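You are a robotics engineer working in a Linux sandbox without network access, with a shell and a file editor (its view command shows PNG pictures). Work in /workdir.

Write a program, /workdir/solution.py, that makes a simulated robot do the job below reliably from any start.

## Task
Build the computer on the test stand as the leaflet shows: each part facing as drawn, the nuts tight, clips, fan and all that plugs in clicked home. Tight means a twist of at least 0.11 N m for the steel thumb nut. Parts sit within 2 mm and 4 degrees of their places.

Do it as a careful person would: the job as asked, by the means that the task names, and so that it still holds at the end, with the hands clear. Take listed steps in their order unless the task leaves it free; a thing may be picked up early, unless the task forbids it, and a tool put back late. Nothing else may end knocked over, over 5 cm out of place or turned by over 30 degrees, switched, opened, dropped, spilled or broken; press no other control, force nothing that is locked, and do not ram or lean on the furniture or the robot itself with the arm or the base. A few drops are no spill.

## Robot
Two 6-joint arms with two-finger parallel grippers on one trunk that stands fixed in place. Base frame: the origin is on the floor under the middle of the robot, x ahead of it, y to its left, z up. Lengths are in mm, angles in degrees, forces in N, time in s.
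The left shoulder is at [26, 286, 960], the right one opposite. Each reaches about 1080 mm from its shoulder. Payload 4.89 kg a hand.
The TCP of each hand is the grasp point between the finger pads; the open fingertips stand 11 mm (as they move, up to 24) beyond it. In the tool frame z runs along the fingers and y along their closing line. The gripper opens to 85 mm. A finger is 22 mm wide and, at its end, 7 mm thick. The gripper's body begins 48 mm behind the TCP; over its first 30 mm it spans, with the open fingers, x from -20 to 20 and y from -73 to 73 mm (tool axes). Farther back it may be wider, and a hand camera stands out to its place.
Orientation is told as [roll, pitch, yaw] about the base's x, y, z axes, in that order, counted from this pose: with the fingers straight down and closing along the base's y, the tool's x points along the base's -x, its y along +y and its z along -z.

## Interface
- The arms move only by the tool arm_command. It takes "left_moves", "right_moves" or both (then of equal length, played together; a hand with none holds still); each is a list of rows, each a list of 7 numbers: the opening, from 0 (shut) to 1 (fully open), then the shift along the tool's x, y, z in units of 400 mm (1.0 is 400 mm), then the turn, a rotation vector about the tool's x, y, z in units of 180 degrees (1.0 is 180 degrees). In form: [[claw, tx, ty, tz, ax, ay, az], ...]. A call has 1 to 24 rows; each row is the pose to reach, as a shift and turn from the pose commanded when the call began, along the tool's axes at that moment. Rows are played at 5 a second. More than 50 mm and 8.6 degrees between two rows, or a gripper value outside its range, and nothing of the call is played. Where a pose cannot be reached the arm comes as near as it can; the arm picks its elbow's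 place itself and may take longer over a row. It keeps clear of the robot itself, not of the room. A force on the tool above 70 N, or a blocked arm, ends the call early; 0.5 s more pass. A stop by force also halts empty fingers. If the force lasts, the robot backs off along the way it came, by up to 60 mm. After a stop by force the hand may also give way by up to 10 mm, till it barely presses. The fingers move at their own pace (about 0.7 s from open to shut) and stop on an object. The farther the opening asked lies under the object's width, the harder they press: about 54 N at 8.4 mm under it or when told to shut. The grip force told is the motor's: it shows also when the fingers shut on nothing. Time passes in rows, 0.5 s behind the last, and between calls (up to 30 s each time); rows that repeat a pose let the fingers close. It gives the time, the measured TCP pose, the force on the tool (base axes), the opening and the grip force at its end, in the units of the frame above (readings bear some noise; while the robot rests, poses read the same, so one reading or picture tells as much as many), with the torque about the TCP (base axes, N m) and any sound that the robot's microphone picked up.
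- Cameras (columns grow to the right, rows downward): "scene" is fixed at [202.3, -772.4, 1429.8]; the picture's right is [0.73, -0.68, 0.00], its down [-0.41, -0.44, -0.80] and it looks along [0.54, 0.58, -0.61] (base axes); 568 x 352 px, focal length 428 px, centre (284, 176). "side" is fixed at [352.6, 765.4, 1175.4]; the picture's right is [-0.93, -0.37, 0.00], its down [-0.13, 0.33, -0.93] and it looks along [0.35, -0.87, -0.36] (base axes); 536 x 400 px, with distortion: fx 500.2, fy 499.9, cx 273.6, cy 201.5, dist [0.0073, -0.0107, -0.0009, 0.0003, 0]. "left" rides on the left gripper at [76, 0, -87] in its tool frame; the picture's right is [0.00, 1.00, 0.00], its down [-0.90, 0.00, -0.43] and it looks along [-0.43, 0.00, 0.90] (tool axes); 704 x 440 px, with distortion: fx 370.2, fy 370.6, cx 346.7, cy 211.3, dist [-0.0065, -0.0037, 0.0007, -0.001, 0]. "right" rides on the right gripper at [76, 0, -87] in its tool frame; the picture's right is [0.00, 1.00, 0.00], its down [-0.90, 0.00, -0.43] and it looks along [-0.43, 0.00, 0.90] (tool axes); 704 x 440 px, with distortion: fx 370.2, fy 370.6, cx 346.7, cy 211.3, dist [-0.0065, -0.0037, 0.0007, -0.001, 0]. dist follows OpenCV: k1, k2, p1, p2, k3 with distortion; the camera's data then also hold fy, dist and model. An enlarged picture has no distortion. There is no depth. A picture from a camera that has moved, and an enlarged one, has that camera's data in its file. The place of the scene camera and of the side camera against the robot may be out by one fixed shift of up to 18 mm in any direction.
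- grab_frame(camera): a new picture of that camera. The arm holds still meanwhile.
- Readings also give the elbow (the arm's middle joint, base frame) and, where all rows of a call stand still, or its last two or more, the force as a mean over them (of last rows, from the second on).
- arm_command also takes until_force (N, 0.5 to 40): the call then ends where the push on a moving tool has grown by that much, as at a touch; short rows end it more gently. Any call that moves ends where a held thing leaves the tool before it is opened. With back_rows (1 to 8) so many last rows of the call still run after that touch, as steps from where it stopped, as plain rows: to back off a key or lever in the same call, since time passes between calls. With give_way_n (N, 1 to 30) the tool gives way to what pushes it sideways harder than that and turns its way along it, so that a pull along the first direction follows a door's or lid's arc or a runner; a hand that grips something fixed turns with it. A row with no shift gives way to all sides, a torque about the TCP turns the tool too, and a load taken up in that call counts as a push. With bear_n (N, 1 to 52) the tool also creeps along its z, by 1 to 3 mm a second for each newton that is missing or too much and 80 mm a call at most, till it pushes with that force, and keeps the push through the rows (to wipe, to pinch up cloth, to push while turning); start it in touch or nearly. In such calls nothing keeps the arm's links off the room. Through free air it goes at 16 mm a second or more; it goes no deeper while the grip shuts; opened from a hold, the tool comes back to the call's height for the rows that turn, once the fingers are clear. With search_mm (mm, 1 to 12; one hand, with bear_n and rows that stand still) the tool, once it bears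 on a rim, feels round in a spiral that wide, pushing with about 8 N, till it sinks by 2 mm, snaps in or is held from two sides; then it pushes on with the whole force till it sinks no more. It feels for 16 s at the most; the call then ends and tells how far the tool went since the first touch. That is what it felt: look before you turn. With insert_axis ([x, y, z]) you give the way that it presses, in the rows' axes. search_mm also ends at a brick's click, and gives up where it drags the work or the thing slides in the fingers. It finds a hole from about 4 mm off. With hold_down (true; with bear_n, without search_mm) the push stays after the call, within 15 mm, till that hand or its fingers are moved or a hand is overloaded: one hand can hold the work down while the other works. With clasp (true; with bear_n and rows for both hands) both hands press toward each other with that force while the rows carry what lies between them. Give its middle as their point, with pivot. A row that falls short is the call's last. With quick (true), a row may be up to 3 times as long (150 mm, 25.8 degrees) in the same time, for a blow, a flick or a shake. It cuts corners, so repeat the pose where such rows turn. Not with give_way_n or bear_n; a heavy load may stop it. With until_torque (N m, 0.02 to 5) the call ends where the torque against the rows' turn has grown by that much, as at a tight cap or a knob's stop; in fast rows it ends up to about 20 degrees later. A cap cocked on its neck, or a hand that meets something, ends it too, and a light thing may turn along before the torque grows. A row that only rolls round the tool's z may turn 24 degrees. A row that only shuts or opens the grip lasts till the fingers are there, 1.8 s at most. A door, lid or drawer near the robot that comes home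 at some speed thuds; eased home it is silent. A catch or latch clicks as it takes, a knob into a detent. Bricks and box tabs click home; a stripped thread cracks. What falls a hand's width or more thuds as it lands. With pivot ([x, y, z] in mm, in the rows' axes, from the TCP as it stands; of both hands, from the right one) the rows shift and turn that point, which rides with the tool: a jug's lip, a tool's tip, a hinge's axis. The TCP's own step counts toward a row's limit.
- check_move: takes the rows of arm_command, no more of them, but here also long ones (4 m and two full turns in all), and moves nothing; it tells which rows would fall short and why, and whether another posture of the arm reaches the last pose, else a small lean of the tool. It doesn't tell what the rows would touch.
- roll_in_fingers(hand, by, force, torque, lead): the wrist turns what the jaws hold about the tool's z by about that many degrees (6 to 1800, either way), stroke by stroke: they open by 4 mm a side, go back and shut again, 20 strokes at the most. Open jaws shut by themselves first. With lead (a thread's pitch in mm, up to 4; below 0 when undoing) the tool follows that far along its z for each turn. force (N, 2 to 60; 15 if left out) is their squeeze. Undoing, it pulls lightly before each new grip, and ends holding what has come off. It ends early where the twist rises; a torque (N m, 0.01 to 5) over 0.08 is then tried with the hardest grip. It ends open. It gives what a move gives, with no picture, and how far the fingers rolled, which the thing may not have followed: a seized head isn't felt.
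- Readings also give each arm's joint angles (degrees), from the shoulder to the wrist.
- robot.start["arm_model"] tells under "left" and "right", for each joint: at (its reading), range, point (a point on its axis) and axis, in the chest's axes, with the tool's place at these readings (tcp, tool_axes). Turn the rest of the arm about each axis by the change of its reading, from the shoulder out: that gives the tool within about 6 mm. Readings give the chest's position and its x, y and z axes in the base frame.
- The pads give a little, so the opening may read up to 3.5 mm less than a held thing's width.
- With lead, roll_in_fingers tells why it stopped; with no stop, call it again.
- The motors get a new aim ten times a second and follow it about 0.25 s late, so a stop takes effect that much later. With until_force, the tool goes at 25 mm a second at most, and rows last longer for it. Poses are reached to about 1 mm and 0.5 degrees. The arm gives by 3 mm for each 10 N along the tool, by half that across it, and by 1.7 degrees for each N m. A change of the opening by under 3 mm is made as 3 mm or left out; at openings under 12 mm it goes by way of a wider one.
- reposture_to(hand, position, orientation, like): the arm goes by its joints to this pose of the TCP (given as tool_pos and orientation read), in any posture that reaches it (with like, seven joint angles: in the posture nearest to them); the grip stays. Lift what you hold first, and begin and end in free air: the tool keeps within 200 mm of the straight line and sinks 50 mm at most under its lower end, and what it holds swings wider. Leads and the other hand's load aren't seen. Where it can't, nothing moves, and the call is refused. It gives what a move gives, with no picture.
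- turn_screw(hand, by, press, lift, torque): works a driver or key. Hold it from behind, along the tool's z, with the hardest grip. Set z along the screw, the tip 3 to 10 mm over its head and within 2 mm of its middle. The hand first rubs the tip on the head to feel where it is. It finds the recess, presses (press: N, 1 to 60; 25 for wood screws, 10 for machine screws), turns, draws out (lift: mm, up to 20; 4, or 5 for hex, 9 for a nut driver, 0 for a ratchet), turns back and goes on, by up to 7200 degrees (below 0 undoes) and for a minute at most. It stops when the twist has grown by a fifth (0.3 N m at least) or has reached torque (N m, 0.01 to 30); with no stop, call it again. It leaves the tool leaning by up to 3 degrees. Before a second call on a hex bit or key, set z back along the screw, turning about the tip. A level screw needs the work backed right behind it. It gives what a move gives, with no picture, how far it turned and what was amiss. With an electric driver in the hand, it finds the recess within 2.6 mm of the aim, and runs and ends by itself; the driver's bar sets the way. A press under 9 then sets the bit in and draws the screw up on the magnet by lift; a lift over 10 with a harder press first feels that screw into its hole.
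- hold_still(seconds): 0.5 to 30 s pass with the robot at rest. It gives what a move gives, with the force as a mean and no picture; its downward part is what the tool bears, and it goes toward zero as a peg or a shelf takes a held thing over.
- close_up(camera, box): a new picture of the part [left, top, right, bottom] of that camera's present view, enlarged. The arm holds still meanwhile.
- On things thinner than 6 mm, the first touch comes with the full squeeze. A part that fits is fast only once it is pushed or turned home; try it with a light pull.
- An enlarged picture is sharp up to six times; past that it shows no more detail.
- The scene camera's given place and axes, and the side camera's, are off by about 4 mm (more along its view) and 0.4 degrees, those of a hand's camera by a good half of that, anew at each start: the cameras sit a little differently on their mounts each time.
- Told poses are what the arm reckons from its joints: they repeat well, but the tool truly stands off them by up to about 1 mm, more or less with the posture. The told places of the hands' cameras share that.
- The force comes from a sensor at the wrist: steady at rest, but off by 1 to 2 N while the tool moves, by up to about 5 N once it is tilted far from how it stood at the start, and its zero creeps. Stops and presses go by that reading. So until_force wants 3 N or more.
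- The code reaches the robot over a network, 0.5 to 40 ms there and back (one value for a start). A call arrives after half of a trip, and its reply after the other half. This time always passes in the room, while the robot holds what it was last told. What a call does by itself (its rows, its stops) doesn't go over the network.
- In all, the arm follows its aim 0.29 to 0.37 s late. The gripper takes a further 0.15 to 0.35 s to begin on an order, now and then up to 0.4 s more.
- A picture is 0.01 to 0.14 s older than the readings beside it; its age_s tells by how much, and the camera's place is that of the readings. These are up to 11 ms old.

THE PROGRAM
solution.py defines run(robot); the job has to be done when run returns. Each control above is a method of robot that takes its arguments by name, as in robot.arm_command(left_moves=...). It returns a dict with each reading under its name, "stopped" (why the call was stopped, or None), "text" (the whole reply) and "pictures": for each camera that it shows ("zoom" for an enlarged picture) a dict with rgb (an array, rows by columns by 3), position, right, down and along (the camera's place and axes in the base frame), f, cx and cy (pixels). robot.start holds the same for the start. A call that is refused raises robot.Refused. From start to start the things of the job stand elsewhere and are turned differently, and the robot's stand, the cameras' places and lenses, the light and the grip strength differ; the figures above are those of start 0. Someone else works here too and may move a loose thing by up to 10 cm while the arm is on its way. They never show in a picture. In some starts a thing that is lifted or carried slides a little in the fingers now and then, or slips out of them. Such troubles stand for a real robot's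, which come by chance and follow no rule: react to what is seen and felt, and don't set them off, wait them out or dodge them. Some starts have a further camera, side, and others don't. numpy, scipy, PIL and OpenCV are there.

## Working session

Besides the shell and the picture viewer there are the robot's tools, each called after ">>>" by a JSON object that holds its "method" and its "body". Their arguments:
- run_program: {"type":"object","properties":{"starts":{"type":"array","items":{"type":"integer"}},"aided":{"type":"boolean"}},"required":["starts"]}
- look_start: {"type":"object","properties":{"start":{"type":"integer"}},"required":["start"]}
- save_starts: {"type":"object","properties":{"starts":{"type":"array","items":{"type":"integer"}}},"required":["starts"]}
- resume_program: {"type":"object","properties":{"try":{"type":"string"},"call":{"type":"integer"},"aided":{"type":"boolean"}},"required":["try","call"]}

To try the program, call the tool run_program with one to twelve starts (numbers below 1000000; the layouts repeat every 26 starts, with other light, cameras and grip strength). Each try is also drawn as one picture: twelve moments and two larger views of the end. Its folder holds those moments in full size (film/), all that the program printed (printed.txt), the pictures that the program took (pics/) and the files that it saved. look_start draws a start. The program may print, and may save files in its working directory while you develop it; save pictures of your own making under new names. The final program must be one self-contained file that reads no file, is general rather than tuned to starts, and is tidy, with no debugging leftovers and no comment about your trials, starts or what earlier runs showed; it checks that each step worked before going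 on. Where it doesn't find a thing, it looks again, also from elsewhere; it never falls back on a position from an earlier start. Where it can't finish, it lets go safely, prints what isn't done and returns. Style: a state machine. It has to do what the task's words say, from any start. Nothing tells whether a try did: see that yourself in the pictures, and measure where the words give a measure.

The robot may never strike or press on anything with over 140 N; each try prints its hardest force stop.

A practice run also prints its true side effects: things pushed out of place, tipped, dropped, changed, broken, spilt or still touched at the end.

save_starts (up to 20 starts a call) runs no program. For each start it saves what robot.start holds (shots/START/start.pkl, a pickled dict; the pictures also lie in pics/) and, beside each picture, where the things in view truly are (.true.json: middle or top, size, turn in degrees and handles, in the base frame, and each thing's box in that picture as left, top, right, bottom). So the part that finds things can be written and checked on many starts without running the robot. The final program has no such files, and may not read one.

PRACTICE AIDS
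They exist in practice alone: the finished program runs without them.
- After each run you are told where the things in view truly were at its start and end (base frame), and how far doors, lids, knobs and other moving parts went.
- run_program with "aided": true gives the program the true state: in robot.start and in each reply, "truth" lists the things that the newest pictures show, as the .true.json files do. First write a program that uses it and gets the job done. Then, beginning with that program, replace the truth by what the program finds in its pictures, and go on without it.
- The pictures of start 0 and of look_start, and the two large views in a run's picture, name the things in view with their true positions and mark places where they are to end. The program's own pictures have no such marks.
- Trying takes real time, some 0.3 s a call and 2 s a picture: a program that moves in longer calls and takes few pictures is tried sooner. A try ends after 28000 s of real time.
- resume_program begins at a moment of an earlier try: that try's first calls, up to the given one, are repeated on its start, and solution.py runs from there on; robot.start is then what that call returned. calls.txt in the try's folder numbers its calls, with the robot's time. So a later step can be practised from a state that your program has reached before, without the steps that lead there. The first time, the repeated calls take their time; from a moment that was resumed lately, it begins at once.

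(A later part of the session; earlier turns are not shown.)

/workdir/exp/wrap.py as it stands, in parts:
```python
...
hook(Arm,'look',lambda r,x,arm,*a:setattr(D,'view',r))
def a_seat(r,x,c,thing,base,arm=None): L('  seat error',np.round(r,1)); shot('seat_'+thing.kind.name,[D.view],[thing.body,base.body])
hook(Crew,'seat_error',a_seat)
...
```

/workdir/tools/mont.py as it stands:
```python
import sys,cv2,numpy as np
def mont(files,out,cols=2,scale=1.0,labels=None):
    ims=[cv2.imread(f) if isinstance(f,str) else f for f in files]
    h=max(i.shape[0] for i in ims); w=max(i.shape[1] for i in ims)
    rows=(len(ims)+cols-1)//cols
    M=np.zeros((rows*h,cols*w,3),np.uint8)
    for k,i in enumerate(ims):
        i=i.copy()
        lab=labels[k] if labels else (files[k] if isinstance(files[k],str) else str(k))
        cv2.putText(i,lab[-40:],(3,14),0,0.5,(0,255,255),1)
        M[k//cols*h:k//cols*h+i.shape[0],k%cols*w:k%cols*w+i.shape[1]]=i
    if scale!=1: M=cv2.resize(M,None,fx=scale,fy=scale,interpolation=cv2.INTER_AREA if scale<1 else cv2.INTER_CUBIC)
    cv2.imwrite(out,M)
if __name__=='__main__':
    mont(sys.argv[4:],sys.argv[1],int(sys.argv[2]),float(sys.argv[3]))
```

```bash
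cd /workdir; tools/lg 042_start9 325 600 170 | grep -v "register\|settle\|grips True\|way_to_press\| at \[\|CHOOSE\|LOCATE\|way_to_seat NONE\|way_aside\|stops so" | head -100
```

```text
[325]   feel {'until_force': 6} False [-0.5 -0.7  0.3] F [ 0.8 -0.9 -0.8]
[327] INSERT memory module step 4 t=694 cpu=32 l3/t10/w6 in part [ 0.  -3.4 52.1][180.  10. -90.]
[329] >> insert: forced drop
[330] SEARCH  step 4 t=700 cpu=32 
[334]   discovered [('memory module', 0.81, [268, 42, 18])] missing []
[338]   relocate memory module True 0.80 [280.5  51.5  19.7][-177.3  -82.6 -142.4] moved [ 0.1 -0.5 -0.7] err [0.3 0.5 0.2] tilt 90
[338]   relocate graphics card True 0.62 [230.7  29.6  26.1][ 90.1  -0.1 -29.8] moved [ 0.5  0.1 -0.7] err [-0.1  0.2 -0.9] tilt 90
[338]   way_to_nudge l18/t12 shift [62.9 63.   0. ] 2.4s
[338] NUDGE memory module step 4 t=713 cpu=36 
[342]   feel {'until_force': 4.0} True [ 0.3 -0.3  3.8] F [-0.1 -1.   1.1]
[344]   feel {'until_force': 19.0} True [-57.1 -57.6   4.2] F [0.1 0.5 2.3]
[350]   relocate memory module True 0.79 [280.6  51.5  20. ][-176.4  -82.7 -143.3] moved [-2.6 -2.7  0.3] err [0.3 0.5 0.5] tilt 90
[350]   way_to_nudge l17/t0 shift [38.2 38.2  0. ] 2.5s
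[350] NUDGE memory module step 4 t=739 cpu=40 
[353]   feel {'until_force': 4.0} True [0.7 0.2 4.4] F [-2.2 -0.5  5.6]
[355]   feel {'until_force': 19.0} False [0.7 0.3 0.1] F [-0.5 -0.1  0.7]
[361]   relocate memory module True 0.83 [280.6  51.9  19.7][-177.2  -83.9 -142.4] moved [-35.4 -35.5  -0. ] err [ 0.5 -0.3  0.5] tilt 90
[361]   way_to_nudge l17/t0 shift [38.2 38.2  0. ] 2.6s
[361] NUDGE memory module step 4 t=768 cpu=44 
[364]   feel {'until_force': 4.0} True [-0.   0.4  4.9] F [ 0.  -0.4  1.4]
[366]   feel {'until_force': 19.0} True [-31.9 -31.    4.1] F [0.4 0.  2.2]
[372]   relocate memory module True 0.79 [280.3  51.7  19.8][-176.9  -83.  -142.8] moved [-4.  -3.6 -0.1] err [ 0.3 -0.2  0.4] tilt 90
[372]   way_to_nudge l17/t0 shift [38.2 38.2  0. ] 2.3s
[372] NUDGE memory module step 4 t=792 cpu=48 
[375]   feel {'until_force': 4.0} True [ 0.  -0.   4.9] F [-0.3 -0.1  1.6]
[377]   feel {'until_force': 19.0} True [-33.6 -34.6   4. ] F [-0.8  0.5  1.9]
[384]   relocate memory module True 0.80 [280.4  51.9  20.3][-176.2  -83.  -143.5] moved [-0.9 -1.   0.5] err [ 0.4 -0.1  0.9] tilt 90
[384]   way_to_nudge l18/t0 shift [38.2 38.2  0. ] 2.8s
[384] NUDGE memory module step 4 t=820 cpu=51 
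[387]   feel {'until_force': 4.0} True [-0.  -0.4  4.2] F [-0.3 -0.1  2.1]
[389]   feel {'until_force': 19.0} False [ 0.2 -0.3 -0.6] F [-0.8 -0.4  0.5]
[395]   relocate memory module True 0.80 [280.1  52.8  20.5][ 180.   -83.2 -139.4] moved [-34.7 -34.4   0.3] err [-0.1  0.6  1.2] tilt 90
[395]   way_to_nudge l19/t0 shift [38.2 38.2  0. ] 3.0s
[395] NUDGE memory module step 4 t=847 cpu=57 
[399]   feel {'until_force': 4.0} True [ 0.5 -0.3  4.6] F [-0.7 -0.4  1.7]
[401]   feel {'until_force': 19.0} True [-17.9 -18.9   4.1] F [0.4 0.6 2.6]
[407]   relocate memory module True 0.80 [280.3  52.8  20.2][-177.   -82.7 -142.5] moved [-16.5 -16.8  -0.5] err [0.1 0.5 0.7] tilt 90
[407]   way_to_nudge l19/t0 shift [38.2 38.2  0. ] 3.1s
[407] NUDGE memory module step 4 t=875 cpu=62 
[410]   feel {'until_force': 4.0} True [-0.5 -0.   4.7] F [-0.4 -0.5  0.9]
[412]   feel {'until_force': 19.0} True [-29.3 -29.3   3.9] F [0.8 1.8 3.5]
[418]   relocate memory module True 0.79 [280.2  52.8  20. ][-175.4  -82.7 -144.2] moved [-5.9 -5.8 -0.2] err [-0.   0.6  0.5] tilt 90
[418]   way_to_nudge l19/t0 shift [38.2 38.2  0. ] 3.7s
[418] NUDGE memory module step 4 t=902 cpu=67 
[423]   feel {'until_force': 4.0} True [-0.2 -0.1  4.5] F [-0.6  0.   1.4]
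[425]   feel {'until_force': 19.0} False [ 0.1 -0.1 -0.6] F [-0.7  0.   0.6]
[431]   relocate memory module True 0.80 [287.3  65.6  18.8][-176.5  -84.1 -128.6] moved [-20.8 -34.9  -0.8] err [ 0.2 -0.3 -0.4] tilt 90
[431]   way_to_nudge l18/t0 shift [38.2 38.2  0. ] 3.2s
[431] NUDGE memory module step 4 t=934 cpu=72 
[435]   feel {'until_force': 4.0} True [-0.4  0.4  5.8] F [-0.5 -0.6  1.5]
[437] STOP stopped in row 8 (left hand): the force on the tool passed its limit at 70 N (the readings are from after the stop); the commanded pose is now the measured one
[437]   feel {'until_force': 19.0} True [-21.8 -20.5   4.3] F [-1.7 -1.1  3. ]
[443]   relocate memory module True 0.86 [287.   65.2  20. ][-176.6  -82.6 -128.6] moved [-14.5 -14.1   0.8] err [-0.3 -0.3  0.5] tilt 90
[443]   way_to_nudge l18/t0 shift [38.2 38.2  0. ] 3.2s
[443] NUDGE memory module step 4 t=964 cpu=77 
[446]   feel {'until_force': 4.0} True [-0.4  0.5  4.8] F [-0.8  0.   1.4]
[448]   feel {'until_force': 19.0} True [-23.4 -22.7   3.9] F [1.4 0.9 4.4]
[454]   relocate memory module True 0.84 [287.3  66.3  20. ][-178.5  -82.5 -126.3] moved [-11.  -11.4  -0. ] err [-0.3  0.2  0.4] tilt 90
[454]   way_to_nudge l18/t0 shift [38.2 38.2  0. ] 3.8s
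[454] NUDGE memory module step 4 t=990 cpu=83 
[457]   feel {'until_force': 4.0} True [-0.2 -0.   4.8] F [-0.8 -0.4  1.6]
[459]   feel {'until_force': 19.0} False [-0.  -0.  -0.3] F [-0.1  0.   1. ]
[465]   relocate memory module True 0.85 [287.8  67.2  18.6][-176.2  -85.1 -128.9] moved [-34.1 -34.7  -0.7] err [ 0.6  0.6 -0.2] tilt 90
[465]   way_to_nudge l17/t0 shift [38.2 38.2  0. ] 3.7s
[465] NUDGE memory module step 4 t=1022 cpu=89 
[468]   feel {'until_force': 4.0} True [0.2 0.3 5.8] F [-1.2  0.   1.4]
[470]   feel {'until_force': 19.0} True [-35.1 -34.7   4.3] F [-0.3  0.8  1.8]
[476]   relocate memory module True 0.81 [287.8  67.5  19.1][-176.8  -80.6 -128.5] moved [ 0.1  0.  -0.7] err [ 0.9  0.8 -0.9] tilt 90
[476]   way_to_nudge l18/t0 shift [38.2 38.2  0. ] 4.1s
[476] NUDGE memory module step 4 t=1047 cpu=94 
[479]   feel {'until_force': 4.0} True [-0.3  0.3  5.6] F [-0.1  0.6  1.9]
[481]   feel {'until_force': 19.0} False [-0.5 -0.  -0.2] F [-0.3 -0.1  1.3]
[488]   relocate memory module True 0.83 [287.9  68.3  18.8][-176.5  -85.6 -128.5] moved [-34.2 -34.4   1. ] err [0.5 0.2 0.1] tilt 90
[488]   way_to_nudge l18/t0 shift [20.6 49.9  0. ] 4.2s
[488] NUDGE memory module step 4 t=1081 cpu=100 
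[491]   feel {'until_force': 4.0} True [ 0.1 -0.6  5.7] F [-0.8 -0.8  1.8]
[493]   feel {'until_force': 19.0} False [ 0.3 -0.6 -0.4] F [-0.5 -0.3  0.4]
[499]   relocate memory module True 0.85 [287.2  68.5  19.9][-179.8  -83.1 -125. ] moved [-19.2 -45.    0.4] err [ 0.2 -0.1  0.5] tilt 90
[499]   way_to_nudge l18/t0 shift [20.6 49.9  0. ] 4.0s
[499] NUDGE memory module step 4 t=1111 cpu=106 
[504]   feel {'until_force': 4.0} True [-0.6  0.3  5.1] F [-0.9 -0.4  1.6]
[506]   feel {'until_force': 19.0} True [-11.  -27.1   4.1] F [0.2 0.3 1. ]
[512]   relocate memory module True 0.77 [287.4  69.3  19.3][-177.   -79.  -127.9] moved [ -7.  -18.6  -1.7] err [ 1.1  0.3 -1.1] tilt 90
[512]   way_to_nudge l19/t0 shift [20.6 49.9  0. ] 5.0s
[512] NUDGE memory module step 4 t=1141 cpu=114 
[515]   feel {'until_force': 4.0} True [0.1 0.1 5.5] F [-1.  -0.6  2.8]
[517]   feel {'until_force': 19.0} True [-10.8 -26.1   4.2] F [-0.2  0.7  0.9]
[523]   relocate memory module True 0.83 [287.3  69.5  19.8][-179.   -82.2 -125.7] moved [ -8.3 -19.8   1.3] err [0.  0.4 0.1] tilt 90
[523]   way_to_nudge l19/t0 shift [20.6 49.9  0. ] 5.0s
[523] NUDGE memory module step 4 t=1170 cpu=121 
[527]   feel {'until_force': 4.0} True [-0.5 -0.5  5.2] F [-0.1  0.1  1.3]
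[529]   feel {'until_force': 19.0} False [-0.1 -0.   0.1] F [-0.7 -0.3  1.3]
[535]   relocate memory module True 0.74 [288.1  98.8  18. ][178.2 -83.6 -98.4] moved [  4.6 -31.9  -1.4] err [ 0.7  0.5 -1.2] tilt 90
[535]   way_to_nudge l17/t12 shift [20.6 49.9  0. ] 4.6s
[535] NUDGE memory module step 4 t=1205 cpu=129 
[538]   feel {'until_force': 4.0} True [-0.1 -0.1  5.5] F [ 0.3 -0.3  1.2]
[540]   feel {'until_force': 19.0} True [-15.5 -39.9   4.2] F [-0.7  1.4  1.8]
[546]   relocate memory module True 0.73 [287.7  99.1  17.4][-167.2  -89.2 -112.8] moved [-2.8 -6.2  0.9] err [ 0.7 -0.  -0.3] tilt 90
[546] PICK memory module step 4 t=1235 cpu=129 
[548]   pregrasp [-0.  -0.4  1. ] open 45.0
```

```bash
cd /workdir; for r in 5 7 12 19; do echo == $r; grep -a "seat error\|snap\|INSERT mem\|PRESS mem\|memory module fitted" runs/042_start$r/log.txt | awk '/INSERT mem/{p=1} p{printf "%s | ", substr($0,1,42)} /fitted/{p=0; print ""}' | sed 's/memory module step//g; s/seat error//g; s/TXT heard://g; s/t=[0-9]*//g; s/cpu=[0-9]*//g; s/  */ /g'; done; tools/lg 042_start12 800 960 170 | grep -v "register\|settle\|grips True\|way_to_press\| at \[\|CHOOSE\|LOCATE\|way_to_seat NONE\|stops so" | head -60
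```

```text
== 5
[328] INSERT 3 cp | [364] [0.3 6.2 0.3] | [368] [0.5 3.9 0.7] | [368] PRESS 3 cpu | [383] [0.5 3.9 0.8] | [383] PRESS 3 cpu | [391] snap | [397] [ 0.5 -0.5 3.2] | [407] INSERT 3 cp | [442] [0.3 5.1 0.2] | [446] [0.6 4.1 0.9] | [446] PRESS 3 cpu | [461] [0.7 4.1 2.7] | [461] PRESS 3 cpu | [471] snap | [476] [ 0.5 -0.5 5.8] | [486] INSERT 3 c | [521] [0.3 4.9 0.4] | [525] [0.5 4. 1.1] | [525] PRESS 3 cp | [540] [0.5 4. 1.6] | [540] PRESS 3 cp | [555] [0.5 3.8 4.2] | [555] PRESS 3 cp | [563] snap | [569] [ 0.6 -0.2 7.5] | [581] INSERT 3 c | [617] [0.3 5. 0.2] | [621] [0.6 4.1 0.9] | [621] PRESS 3 cp | [636] [0.5 4. 0.3] | [636] PRESS 3 cp | [651] [0.4 3.9 1. ] | [651] PRESS 3 cp | [659] snap | [665] [ 0.3 -0.6 1.6] | [665] >> memory module fitted | 
[675] INSERT 4 c | [692] INSERT 4 c | [725] snap | [729] [0.2 2.3 1.7] | [729] >> memory module fitted | 
== 7
[288] INSERT 3 cp | [306] INSERT 3 cp | [341] [0.8 5.2 0.7] | [345] [0.7 4.2 1. ] | [345] PRESS 3 cpu | [360] [0.5 4.1 0.9] | [360] PRESS 3 cpu | [375] [0.5 4. 0.9] | [375] PRESS 3 cpu | [390] [0.4 3.9 0.4] | [400] INSERT 3 cp | [435] [0.3 5.2 0.8] | [439] [0.7 4.3 0.8] | [439] PRESS 3 cpu | [454] [0.7 4.2 0.5] | [454] PRESS 3 cpu | [469] [0.6 4.1 0.6] | [469] PRESS 3 cpu | [484] [0.5 4. 1.2] | [494] INSERT 3 c | [529] [0.4 5.3 0.3] | [533] [0.7 4.3 1. ] | [533] PRESS 3 cp | [549] [0.5 4. 1.5] | [549] PRESS 3 cp | [564] [0.4 3.9 2.2] | [564] PRESS 3 cp | [573] snap | [579] [ 0.2 -0.6 1.7] | [579] >> memory module fitted | 
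[589] INSERT 4 c | [607] INSERT 4 c | [637] snap | [641] [0.3 0.2 0.2] | [641] >> memory module fitted | 
== 12
[318] INSERT 3 cp | [335] snap | [339] [0.5 0.6 0.4] | [339] >> memory module fitted | 
[349] INSERT 4 cp | [437] [0.7 4.9 8.8] | [437] PRESS 4 cpu | [452] [ 2. -0.1 4.4] | [452] PRESS 4 cpu | [462] [ 2. -0. 4.5] | [462] PRESS 4 cpu | [471] [ 2. -0. 4.6] | [481] INSERT 4 cp | [512] snap | [516] [0.1 1.6 0.2] | [516] >> memory module fitted | 
== 19
[330] INSERT 3 cp | [357] snap | [361] [0.1 5.8 1. ] | [365] [ 0.5 -0.3 1. ] | [365] >> memory module fitted | 
[377] INSERT 4 cp | [529] [1.3 2.1 3.9] | [529] PRESS 4 cp | [536] snap | [542] [0.4 0.2 9.2] | [612] INSERT 4 c | [643] snap | [647] [0.2 2.7 1. ] | [651] [ 0.6 -0.4 1.5] | [651] >> memory module fitted | 
[800]   relocate beeper True 0.42 [-143.5 -239.7   14.8][ 88.1 -67.  -40.6] moved [-12.3   7.2  -3.8] err 
[804]   relocate beeper True 0.74 [-144.9 -236.2    7.2][ 74.  -85.  -28.7] moved [ 3.7  1.7 -7.5] err 
[804]   way_to_seat r23/t59/w12 in part [-16.2   0.   29.7][180.  30. 180.] 0.2s
[804] PICK beeper step 9 t=1688 cpu=92 
[808]   pregrasp [-1.7 -0.7 -2.8] open 26.5
[812]   feel {'until_force': 6} False [-0.5 -0.4  0.5] F [-2.2 -1.7 -0.3]
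[814] INSERT beeper step 9 t=1712 cpu=92 r4/t30/w12 in part [-16.2   0.   29.7][180.  30. 180.]
[817] >> insert: forced drop
[818] SEARCH  step 9 t=1723 cpu=92 
[822]   discovered [('beeper', 0.27, [3, 96, 30])] missing []
[826]   relocate beeper False 0.27 [ 1.2 95.2 21.5][11.5  6.4 89.3] moved [0. 0. 0.] err 
[826] SEARCH  step 9 t=1740 cpu=94 
[831]   discovered [('beeper', 0.24, [16, -83, 28])] missing []
[835]   relocate beeper False 0.24 [ 24.7 -82.9  27.7][  2.8 -86.7   0.2] moved [0. 0. 0.] err 
[835] SEARCH  step 9 t=1759 cpu=97 
[839]   discovered [('beeper', 0.31, [-11, 95, 32])] missing []
[843]   relocate beeper False 0.31 [-11.8  95.5  23.9][ 7.7 -1.6 91.2] moved [0. 0. 0.] err 
[843] SEARCH  step 9 t=1775 cpu=99 
[848]   discovered [] missing ['beeper']
[848] SEARCH  step 9 t=1786 cpu=101 
[887]   discovered [('beeper', 0.39, [87, -200, 16])] missing []
[891]   relocate beeper True 0.28 [  68.4 -192.4    7. ][ 4.5 -3.9 95.7] moved [ 7.4 17.9  0.1] err 
[891]   relocate fan True 0.50 [  90.  -184.4    0.9][  0.1   0.  108.9] moved [-1.2 -0.3  1.3] err [-0.6 -0.8  1.3] tilt 0
[895]   relocate beeper True 0.28 [  70.2 -191.5    7.1][ 0.9 13.9 86.8] moved [ 3.5 -1.3 -0.1] err 
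[895]   way_to_seat r14/t14/w12 in part [-5.   0.  37.2][180.   0. 180.] 0.3s
[895] PICK beeper step 9 t=1868 cpu=109 
[897]   pregrasp [ 0.1  0.6 -0.1] open 26.5
[901]   feel {'until_force': 6} False [-0.2  0.1 -0.8] F [ 1.1 -0.2 -0.3]
[902]   grips False 0.0 12.5
[904] >> pick: the fingers did not shut on the part as planned
[910]   relocate beeper True 0.28 [  66.4 -188.7   13. ][ 6.8  9.  92. ] moved [2.1 3.  6. ] err 
[910]   way_to_seat r11/t11/w12 in part [-2.5  0.  33.1][180.   0. 180.] 0.3s
[910] PICK beeper step 9 t=1896 cpu=110 
[912]   pregrasp [ 1.6 -0.7  0.2] open 26.5
[916]   feel {'until_force': 6} False [-0.2 -0.9  0.1] F [1.  0.  0.5]
[917]   grips False 0.0 12.5
[919] >> pick: the fingers did not shut on the part as planned
[921] SEARCH  step 9 t=1919 cpu=110 
[925]   discovered [('beeper', 0.34, [80, -172, 14])] missing []
[929]   relocate beeper True 0.51 [  75.1 -180.7   10.5][ 31.5  42.8 113.8] moved [-1.8  2.3  1.6] err 
[933]   relocate beeper True 0.48 [  74.7 -178.4    7.9][-0.6  5.9 88.3] moved [-3.2  2.7  0.6] err 
[933]   way_to_seat r13/t6/w12 in part [-2.5  0.  37.2][180.   0. 180.] 0.3s
[933] PICK beeper step 9 t=1944 cpu=114 
[935] >> pick: the beeper is no longer where it was
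[941]   relocate beeper True 0.53 [  73.  -178.3   10.1][ 3.9  0.9 94. ] moved [-0.6  1.   2.2] err 
[941]   way_to_seat r11/t4/w12 in part [-2.5  0.  33.1][180.   0. 180.] 0.2s
[941] PICK beeper step 9 t=1960 cpu=116 
[943] >> pick: the beeper is no longer where it was
[949]   relocate beeper True 0.57 [  74.1 -178.7   10.3][-0.4  3.7 90.4] moved [-0.  -0.4  0.2] err 
[949]   way_to_seat r11/t4/w12 in part [-2.5  0.  33.1][180.   0. 180.] 0.3s
[949] PICK beeper step 9 t=1979 cpu=117 
[951]   pregrasp [ 0.9 -0.4  0.1] open 26.5
[954]   feel {'until_force': 6} False [-0.2  0.1  0.1] F [0.9 1.  0.2]
[955]   grips False 0.0 12.5
[957] >> pick: the fingers did not shut on the part as planned
```

```bash
cd /workdir; ls runs/042_start12/o | grep -i "^09[0-9]" | head -8; ls runs/042_start24/o | awk '$0>"0700"' | head -20;  ls runs/042_start6/o | awk '$0>"0725"' | head -12; ls runs/042_start9/o | awk '$0>"0330"' | head -3
```

```text
0910_14_loc_beeper.jpg
0912_15_pre_beeper.jpg
0925_16_search.jpg
0929_17_loc_beeper.jpg
0933_18_loc_beeper.jpg
0941_19_loc_beeper.jpg
0949_20_loc_beeper.jpg
0951_21_pre_beeper.jpg
0707_73_search.jpg
0711_74_loc_fan.jpg
0716_75_search.jpg
0720_76_loc_fan.jpg
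0724_77_loc_fan.jpg
0729_78_search.jpg
0733_79_loc_fan.jpg
0737_80_loc_fan.jpg
0742_81_search.jpg
0746_82_loc_fan.jpg
0751_83_search.jpg
0756_84_loc_fan.jpg
0760_85_search.jpg
0764_86_loc_fan.jpg
0769_87_search.jpg
0773_88_loc_fan.jpg
0818_89_loc_fan.jpg
0823_90_search.jpg
0828_91_loc_fan.jpg
0833_92_search.jpg
0739_70_search.jpg
0743_71_loc_cooler_clip.jpg
0760_72_loc_cooler_clip.jpg
0766_73_loc_cooler_clip.jpg
0768_74_pre_cooler_clip.jpg
0777_75_held_cooler_clip.jpg
0789_76_seat_cooler_clip.jpg
0795_77_loc_cooler_clip.jpg
0799_78_loc_cooler_clip.jpg
0803_79_loc_cooler_clip.jpg
0807_80_loc_cooler_clip.jpg
0811_81_loc_cooler_clip.jpg
0334_32_search.jpg
0338_33_loc_memory_module.jpg
0338_34_loc_graphics_card.jpg
```

```bash
cd /workdir; r=runs/042_start; python tools/mont.py v/a.png 2 0.62 ${r}12/o/0822*search* ${r}12/o/0949_20* ${r}24/o/0707_73* ${r}24/o/0711_74* ${r}24/o/0720_76* ${r}6/o/0743_71* ${r}6/o/0795_77* ${r}9/o/0338_33*; grep -a "FORCED" ${r}12/log.txt | tail -4;  grep -a "FORCED" ${r}24/log.txt | tail -1; tools/lg 042_start24 700 790 150 | grep "disc\|reloc"
```

```text
[789] FORCED DROP beeper row 9 of 29 at [-100.8 -119.5  115.3][-40.9 -53.6 -62.8]
[816] FORCED DROP beeper row 25 of 28 at [ 71.1 -79.2  37.5][  0.3   0.2 120. ]
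[1197] FORCED DROP coin cell row 3 of 12 at [ 96.5 -69.8  61.3][ 0.6  0.1 -0.4]
[1218] FORCED DROP coin cell row 7 of 22 at [ 161.7 -131.4  107.3][-166.8   50.8   36.7]
[700] FORCED DROP fan row 12 of 18 at [-22.2  47.6  80.2][-0.1 -0.2 90. ]
[707]   discovered [('fan', 0.3, [-15, 80, 47])] missing []
[711]   relocate fan False 0.30 [-14.7  87.   45.7][ -6.5 -79.5  95.8] moved [0. 0. 0.] err [ 55.3  -3.8 -25.8] tilt 0
[716]   discovered [('fan', 0.29, [2, 90, 51])] missing []
[720]   relocate fan True 0.42 [-8.  83.9 36.1][  49.8  -72.5 -142.3] moved [  1.6  10.2 -12.9] err [ 67.  -10.8 -35.3] tilt 0
[724]   relocate fan False 0.42 [-8.  83.9 36.1][  49.8  -72.5 -142.3] moved [0. 0. 0.] err [ 67.  -10.8 -35.3] tilt 0
[729]   discovered [('fan', 0.31, [10, 89, 70])] missing []
[733]   relocate fan True 0.42 [-18.9  75.6  59.9][  4.9 -79.6 -95.1] moved [-5.7 29.1 -8.4] err [ 58.7   0.3 -11.6] tilt 0
[737]   relocate fan False 0.42 [-18.9  75.6  59.9][  4.9 -79.6 -95.1] moved [0. 0. 0.] err [ 58.7   0.3 -11.6] tilt 0
[742]   discovered [('fan', 0.3, [0, 89, 67])] missing []
[746]   relocate fan False 0.30 [ 0.4 96.4 68.5][-173.4  -79.5  -96.6] moved [0. 0. 0.] err [ 64.8 -19.   -5.8] tilt 0
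[751]   discovered [('fan', 0.27, [-93, 102, 26])] missing []
[756]   relocate fan False 0.27 [-92.5 109.   26.6][ -99.6  -77.6 -173.7] moved [0. 0. 0.] err [ 77.2  74.3 -46.5] tilt 0
[760]   discovered [('fan', 0.38, [14, 72, 10])] missing []
[764]   relocate fan False 0.38 [13.9 72.8  2.7][7.3 1.  0. ] moved [0. 0. 0.] err [ 47.6 -32.6 -62.7] tilt 0
[769]   discovered [('fan', 0.3, [-17, 84, 68])] missing []
[773]   relocate fan False 0.30 [-17.   91.6  69.1][-157.6  -83.  -113.9] moved [0. 0. 0.] err [59.9 -1.4 -4.6] tilt 0
```

View /workdir/v/a.png

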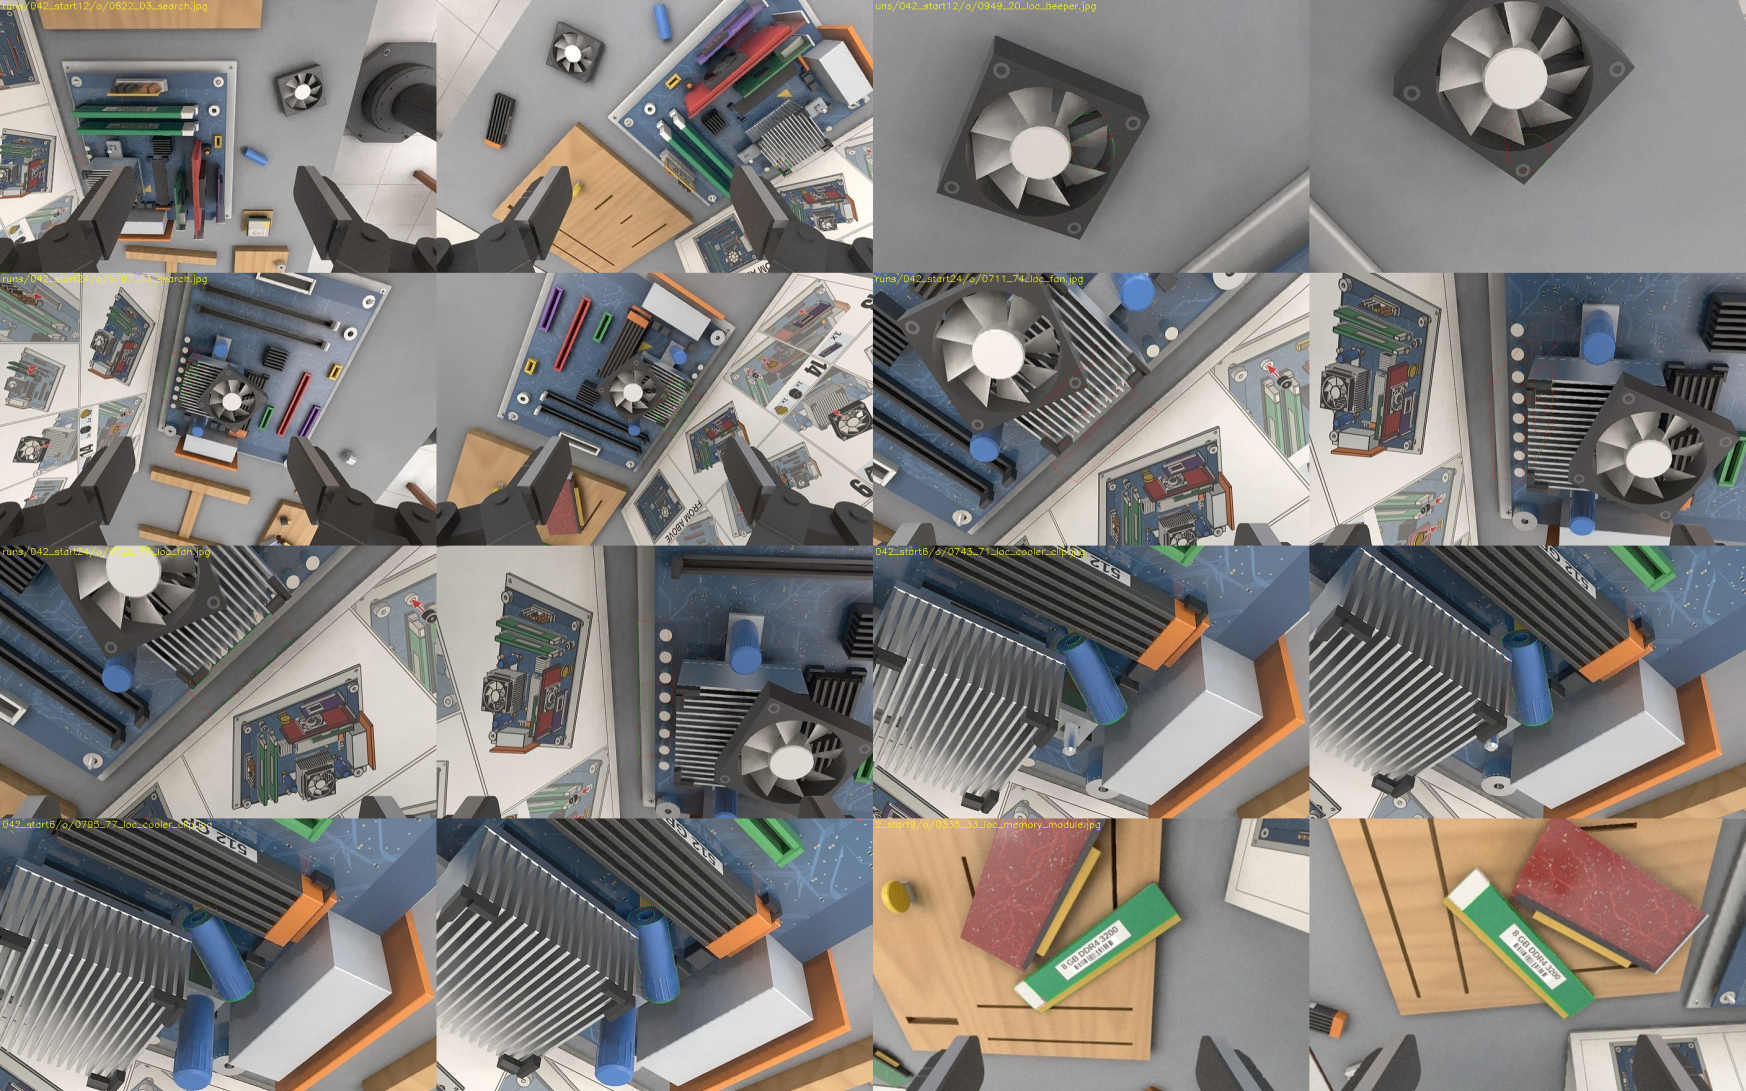

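```bash
cd /workdir; export OMP_NUM_THREADS=1; cat tools/ck.py | head -60; ls runs/042_start12/ | head -20; ls runs/042_start12/ck | awk '$0>"0810"' | head -5
```

```text
"""loads the current sources + wrap; ck(run,call) gives the job at the last checkpoint <= call with a replaying robot"""
import glob,re,sys,os,pickle
W='/workdir/'
for f in sorted(glob.glob(W+'src/*.py'))+[W+'exp/wrap.py']: exec(compile(open(f).read(),f,'exec'))
sys.path.insert(0,W+'tools')
from mont import mont
print=builtins.print
def rundir(run): return W+'runs/'+run if '_' in str(run) else sorted(glob.glob(W+f'runs/*_start{run}'))[-1]
class Replay:
    class Refused(Exception): pass
    def __init__(s,d,n):
        s.R=[]
        for name in sorted(glob.glob(d+'/replies*.pkl')):
            f=open(name,'rb')
            try:
                while 1:
                    r=pickle.load(f)
                    if r[0]>n or (r[0]<0 and s.R): s.R.append(r)
            except (EOFError,pickle.UnpicklingError): pass
        if os.path.exists(d+'/start.pkl'): s.start=pickle.load(open(d+'/start.pkl','rb'))
    def __getattr__(s,name):
        def call(**k):
            if not s.R or s.R[0][1]!=name: L('replay ends at',name); raise Halt()
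            n,_,r=s.R.pop(0)
            if n<0: raise s.Refused(r)
            D.n=n; D.truth=r.get('truth',D.truth); D.t=r.get('t',D.t)
            return dict(r,pictures={c:dict(p,rgb=cv2.imdecode(p['rgb'],1)) for c,p in r['pictures'].items()})
        return call
def ck(run,call=10**6,name=''):
    d=rundir(run); D.out='/tmp'; F=[f for f in sorted(glob.glob(d+f'/ck/*{name}.pkl')) if int(os.path.basename(f)[:4])<=call]
    if not F:
        D.job=Job(Replay(d,0)); D.n=0; return D.job,State.CALIBRATE
    F=sorted(F,key=os.path.getmtime); n=int(os.path.basename(F[-1])[:4]); job,name,D.n=loader(F[-1],Replay(d,n)); D.job=job
    return job,State[name.upper()]
def replay(run,call,until,name=''):
    job,st=ck(run,call,name); D.stop_call=until
    try: job.run(st)
    except Halt: pass
    return job
if sys.argv[0].endswith('ck.py'): replay(sys.argv[1],int(sys.argv[2]),int(sys.argv[3]))
calls.txt
ck
film
film.png
log.txt
o
pics
printed.txt
replies.pkl
replies_001.pkl
replies_002.pkl
replies_003.pkl
replies_004.pkl
solution.py
start.pkl
0814_carry.pkl
0822_choose.pkl
0831_choose.pkl
0839_choose.pkl
0848_choose.pkl
```

View /workdir/runs/042_start12/o/0822_03_search.jpg

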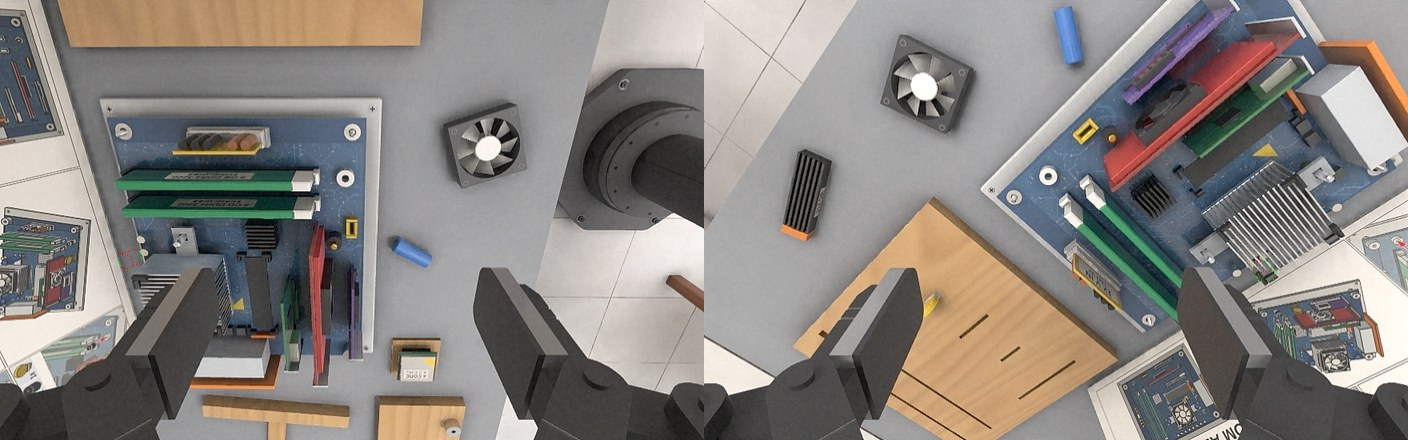

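```bash
cd /workdir; export OMP_NUM_THREADS=1; for x in "12 350 430" "16 525 600" "16 680 760" "19 378 530"; do set -- $x; echo == $x; tools/lg 042_start$1 $2 $3 165 | grep "disc\|reloc\|FORCED\|>> \|way_aside\|way_to_seat [lr]\|grips False" | cut -c1-165| head -24; done
```

```text
== 12 350 430
[350] FORCED DROP memory module row 12 of 14 at [73.  12.7 48.1][-0.2  0.  -0.3]
[351] >> insert: forced drop
[356]   discovered [] missing ['memory module']
[394]   discovered [('memory module', 0.44, [62, 25, 45])] missing []
[398]   relocate memory module True 0.79 [73.7 25.1 34.3][  0.   36.4 179.8] moved [-0.3 -2.7  2. ] err [12.9 -1.   0.7] tilt 36
[398]   way_aside r16/t0 shift [  0. -29.   0.] 4.0s
[409]   relocate memory module True 1.08 [75.5 13.  34.5][ -1.1 -37.   -0.3] moved [-11.8  23.6   0.1] err [ 0.1 -0.7  1.8] tilt 37
[409]   way_to_seat r38/t53/w31 in part [21.3 34.  15.5][ 90.   0. -90.] 0.1s
[414]   grips False 0.0 31.0
[416] >> pick: the fingers did not shut on the part as planned
[422]   relocate memory module True 0.98 [74.4 12.7 27.7][ -3.  -23.6   0.9] moved [ 0.1 -2.1 -4.9] err [ 0.2 -0.7  0.9] tilt 24
[422]   way_aside r14/t0 shift [-11.1 -26.8  -0. ] 1.1s
== 16 525 600
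[532] FORCED DROP cooler row 9 of 30 at [-31.2 -72.   64.3][  1.4   8.8 -71.5]
[533] >> insert: forced drop
[538]   discovered [('cooler', 0.41, [-53, -106, 23])] missing []
[542]   relocate cooler False 0.41 [ -53.3 -103.2    4.8][ -9.3  -3.2 164.3] moved [0. 0. 0.] err [  2.7   2.8 -12. ] tilt 37
[546]   discovered [('cooler', 0.2, [-35, -94, 23])] missing []
[550]   relocate cooler False 0.20 [-36.3 -93.    4.6][ -1.3  -2.8 176.4] moved [0. 0. 0.] err [ 15.4 -14.9 -12.1] tilt 37
[554]   discovered [] missing ['cooler']
[592]   discovered [('cooler', 0.26, [-53, -106, 25])] missing []
[596]   relocate cooler True 0.28 [ -53.9 -100.     9.9][-19.  -12.3 159.7] moved [-0.5 -0.1  1.2] err [ 2.2  2.2 -8. ] tilt 37
[600]   relocate cooler True 0.81 [-49.4 -97.2  19.5][-34.5 -14.2 157. ] moved [-1.2 -2.5  7.3] err [ 0.9 -0.3 -0.7] tilt 37
[600]   way_to_seat r9/t20/w58 in part [  0.  -10.1  29.7][-180.   20.   90.] 0.1s
== 16 680 760
[681]   relocate cooler clip True 0.94 [-416.7 -133.9    6.5][ 85.1 -88.4  29.3] moved [-0.6  0.4  0.6] err [-0.2  0.4  0.9] tilt 90
[681]   relocate beeper True 0.76 [-409.  -201.1    6.1][-89.3 -64.6  17.2] moved [-0.7  0.5  0.5] err 
[681]   way_to_seat r22/t40/w13 in part [-20.6  -0.   27.3][180. -50.   0.] 0.3s
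[691] FORCED DROP cooler clip row 14 of 31 at [-158.2   14.9   98. ][ -40.4   26.9 -177.5]
[692] >> insert: forced drop
[700]   discovered [('cooler clip', 0.45, [-230, -34, 19])] missing []
[704]   relocate cooler clip True 0.42 [-233.8  -34.1    0.9][-0.4  6.8 79.8] moved [ 1.5  3.6 -1. ] err [ -7.   10.2 -11.9] tilt 95
[704]   relocate network card True 0.58 [-208.   -49.4   21. ][  91.1    6.2 -113.9] moved [ 1.2 -0.5  1.9] err [-0.4  0.1  1.1] tilt 90
[708]   relocate network card True 0.57 [-207.8  -48.9   20.5][  90.5    6.2 -114. ] moved [ 0.4 -0.2 -0.3] err [ 0.1 -0.1  0.8] tilt 90
[708]   way_aside l7/t11/w72 in part [-0.8  9.6 28.2][  0.  80. -90.] 0.1s
[723]   relocate cooler clip False 0.42 [-233.8  -34.1    0.9][-0.4  6.8 79.8] moved [0. 0. 0.] err [-79.  165.2 -34.9] tilt 0
[727]   discovered [('cooler clip', 0.35, [-7, -86, 25])] missing []
[732]   relocate cooler clip False 0.35 [  9.8 -86.3  23.3][-20.8 -82.3  20.6] moved [0. 0. 0.] err [100.8  -9.3  11.8] tilt 95
[736]   discovered [('cooler clip', 0.74, [-16, -186, 15])] missing []
[740]   relocate cooler clip True 0.92 [   0.3 -192.5   14.7][ 101.6  -67.7 -119.6] moved [-1.  -0.1 -1.8] err [-0.1 -0.5 -0.2] tilt 95
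[740]   relocate network card True 0.81 [ -17.  -208.3    5.4][  89.9    5.6 -173.2] moved [-0.1  0.5 -7.5] err [ 0.5 -0.7 -1.1] tilt 90
[740]   way_to_seat r23/t34/w13 in part [22.1  0.  29.2][180. -60. 180.] 0.4s
== 19 378 530
[378] FORCED DROP memory module row 11 of 15 at [72.8 11.3 47.3][0. 0. 0.]
[379] >> insert: forced drop
[384]   discovered [] missing ['memory module']
[422]   discovered [] missing ['memory module']
[461]   discovered [('memory module', 0.35, [67, 28, 36])] missing []
[465]   relocate memory module True 0.65 [72.4 24.7 33.5][ -1.1  43.9 178.2] moved [-2.8  5.5  8.7] err [12.4  2.8 -1.2] tilt 36
[469]   relocate memory module True 0.65 [72.4 24.9 33.1][ -1.3  44.8 178.2] moved [ 0.1  0.2 -0.6] err [12.5  3.  -1.8] tilt 36
[469]   way_aside r25/t45/w31 in part [-22.3 -34.   15.5][90.  0. 90.] 0.2s
[474]   grips False 0.0 31.0
[476] >> pick: the fingers did not shut on the part as planned
[482]   relocate memory module True 0.54 [58.2 12.8 33.8][ 0.3 -0.5 -0.3] moved [-12.2   3.4   5.2] err [-0.6 10.4  8.4] tilt 19
[482]   way_to_seat r11/t1/w6 in part [-0.   0.  50.7][180.  -0. -90.] 0.1s
[484] >> pick: the memory module is no longer where it was
[490]   relocate memory module True 0.56 [58.2 12.7 33.7][ 0.4 -0.8 -0.3] moved [-0.1  0.1 -0.1] err [-0.7 10.5  8.3] tilt 19
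[490]   way_to_seat r12/t1/w6 in part [  0.  -19.   50.7][180.  -0. -90.] 0.0s
[492] >> pick: the memory module is no longer where it was
[498]   relocate memory module True 0.58 [57.9 12.7 34.3][ 0.4 -0.2 -0.3] moved [-0.   0.1  0.6] err [-0.8 10.6  8.9] tilt 19
[498]   way_to_seat r12/t0/w6 in part [ 0.  19.  50.7][180.  -0. -90.] 0.1s
[503]   grips False 0.0 6.4
[505] >> pick: the fingers did not shut on the part as planned
[511]   relocate memory module True 0.55 [58.1 12.6 34.1][ 0.4 -0.3 -0.3] moved [-0.1 -0.2 -0.2] err [-0.9 10.4  8.7] tilt 19
[511]   way_to_seat r12/t0/w6 in part [  0.  -34.   50.7][180.  -0. -90.] 0.1s
[517]   grips False 0.0 6.4
[519] >> pick: the fingers did not shut on the part as planned
```

```bash
cd /workdir; sed -n 62,95p src/h_detect.py; grep -n "def edge_quality" -A42 src/e_fit.py
```

```text
        self.features = view.sample(pixels, stride)
        self.edges = self._edge_maps(0.03 + 2 * view.grain(stride))
        self.any_edge = functools.reduce(np.maximum, self.edges) * self.seen
        self.wanted = self.seen & (length(self.places - middle[:2]) < radius) & shows(view, points)
        self._colours = {}

    def _widened(self, values):
        values = cv2.dilate(np.where(self.seen, values, UNSEEN).astype(np.float32), np.ones((3, 3)))
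        return cv2.blur(values, (2, 2), anchor=(0, 0)) / 2 + cv2.blur(values, (2, 2), anchor=(1, 1)) / 2

    def _edge_maps(self, floor):
        gx, gy = (cv2.Sobel(self.features, cv2.CV_32F, *order, scale=0.25) for order in ((1, 0), (0, 1)))
        xx, xy, yy = dot(gx, gx)[..., 0], dot(gx, gy)[..., 0], dot(gy, gy)[..., 0]
        strength = (xx + yy) / (xx + yy + (2 * floor) ** 2)
        double = np.arctan2(2 * xy, xx - yy)
        return [self._widened(strength * np.maximum(np.cos(double - np.float32(2 * np.pi * k / EDGE_BINS)), 0))
                for k in range(EDGE_BINS)]

    def colour(self, colour):
        if colour not in self._colours:
            expected = expected_features(vec(*colour), EZ).astype(np.float32)
            self._colours[colour] = self._widened(colour_match(self.features, expected))
        return self._colours[colour]

    def _seeds(self, template):
        """The cells round which all of a template's colours, and edges, show in about the right amounts."""
        window = (2 * int(template.radius / self.cell) + 1,) * 2
        amounts = [cv2.boxFilter(np.maximum(self.colour(colour) - UNSEEN, 0), -1, window, normalize=False) / (0.55 * cells)
                   for colour, _, cells in template.patches]
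        shares = np.minimum(amounts + [cv2.blur(self.any_edge, window) / 0.25], 1)
        return self.places[(shares.prod(0) > 0.25) & self.wanted]

    def _values(self, template, seeds, probes, every=1):
        """For some of the probes, each yaw (or every second) and each seed, the value of the probe's map."""
272:def edge_quality(shape, placed, views, others=(), region=None, budget=500, tolerance=0.3):
273-    """The share of a placed shape's edges that the views confirm, and the number of samples behind that."""
274-    total = weight = 0.0
275-    for view in views:
276-        samples = EdgeSamples(shape, placed, view, tolerance, others, budget, region)
277-        if samples.count:
278-            pixels = max(1.2, tolerance * view.focal / float(np.median(samples.depth)))
279-            total += float(samples.clear @ np.minimum(samples.agreement(pixels) / 0.5, 1))
280-            weight += float(samples.clear.sum())
281-    return total / max(weight, 1.0), int(weight)
282-
283-
284-def colour_quality(shape, placed, views, others=()):
285-    """How well the faces of a placed shape show their colours, from 0 to 1; small patches count much."""
286-    colours, matches = [np.zeros((0, 3))], [np.zeros(0)]
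287-    for view in views:
288-        corners = np.clip(view.project(apply(placed, shape.corners))[0], 0, (view.width - 1, view.height - 1))
289-        xs, ys = np.linspace(corners.min(0), corners.max(0), 36).T
290-        pixels = np.stack(np.meshgrid(xs, ys), -1).reshape(-1, 2)
291-        _, owner, colour, normal = trace([(shape, placed)] + list(others) + view.blockers, view, pixels)
292-        seen = owner == 0
293-        if seen.any() and np.ptp(corners, axis=0).min() > 2:
294-            colours.append(colour[seen])
295-            matches.append(colour_match(view.sample(pixels[seen], 1), expected_features(colour[seen], normal[seen])))
296-    _, patch, sizes = np.unique(np.concatenate(colours), axis=0, return_inverse=True, return_counts=True)
297-    if not len(sizes):
298-        return 0.0
299-    means = np.bincount(patch.ravel(), np.concatenate(matches)) / sizes
300-    return float(np.exp(np.average(np.log(0.1 + 0.9 * means), weights=np.sqrt(sizes))))
```

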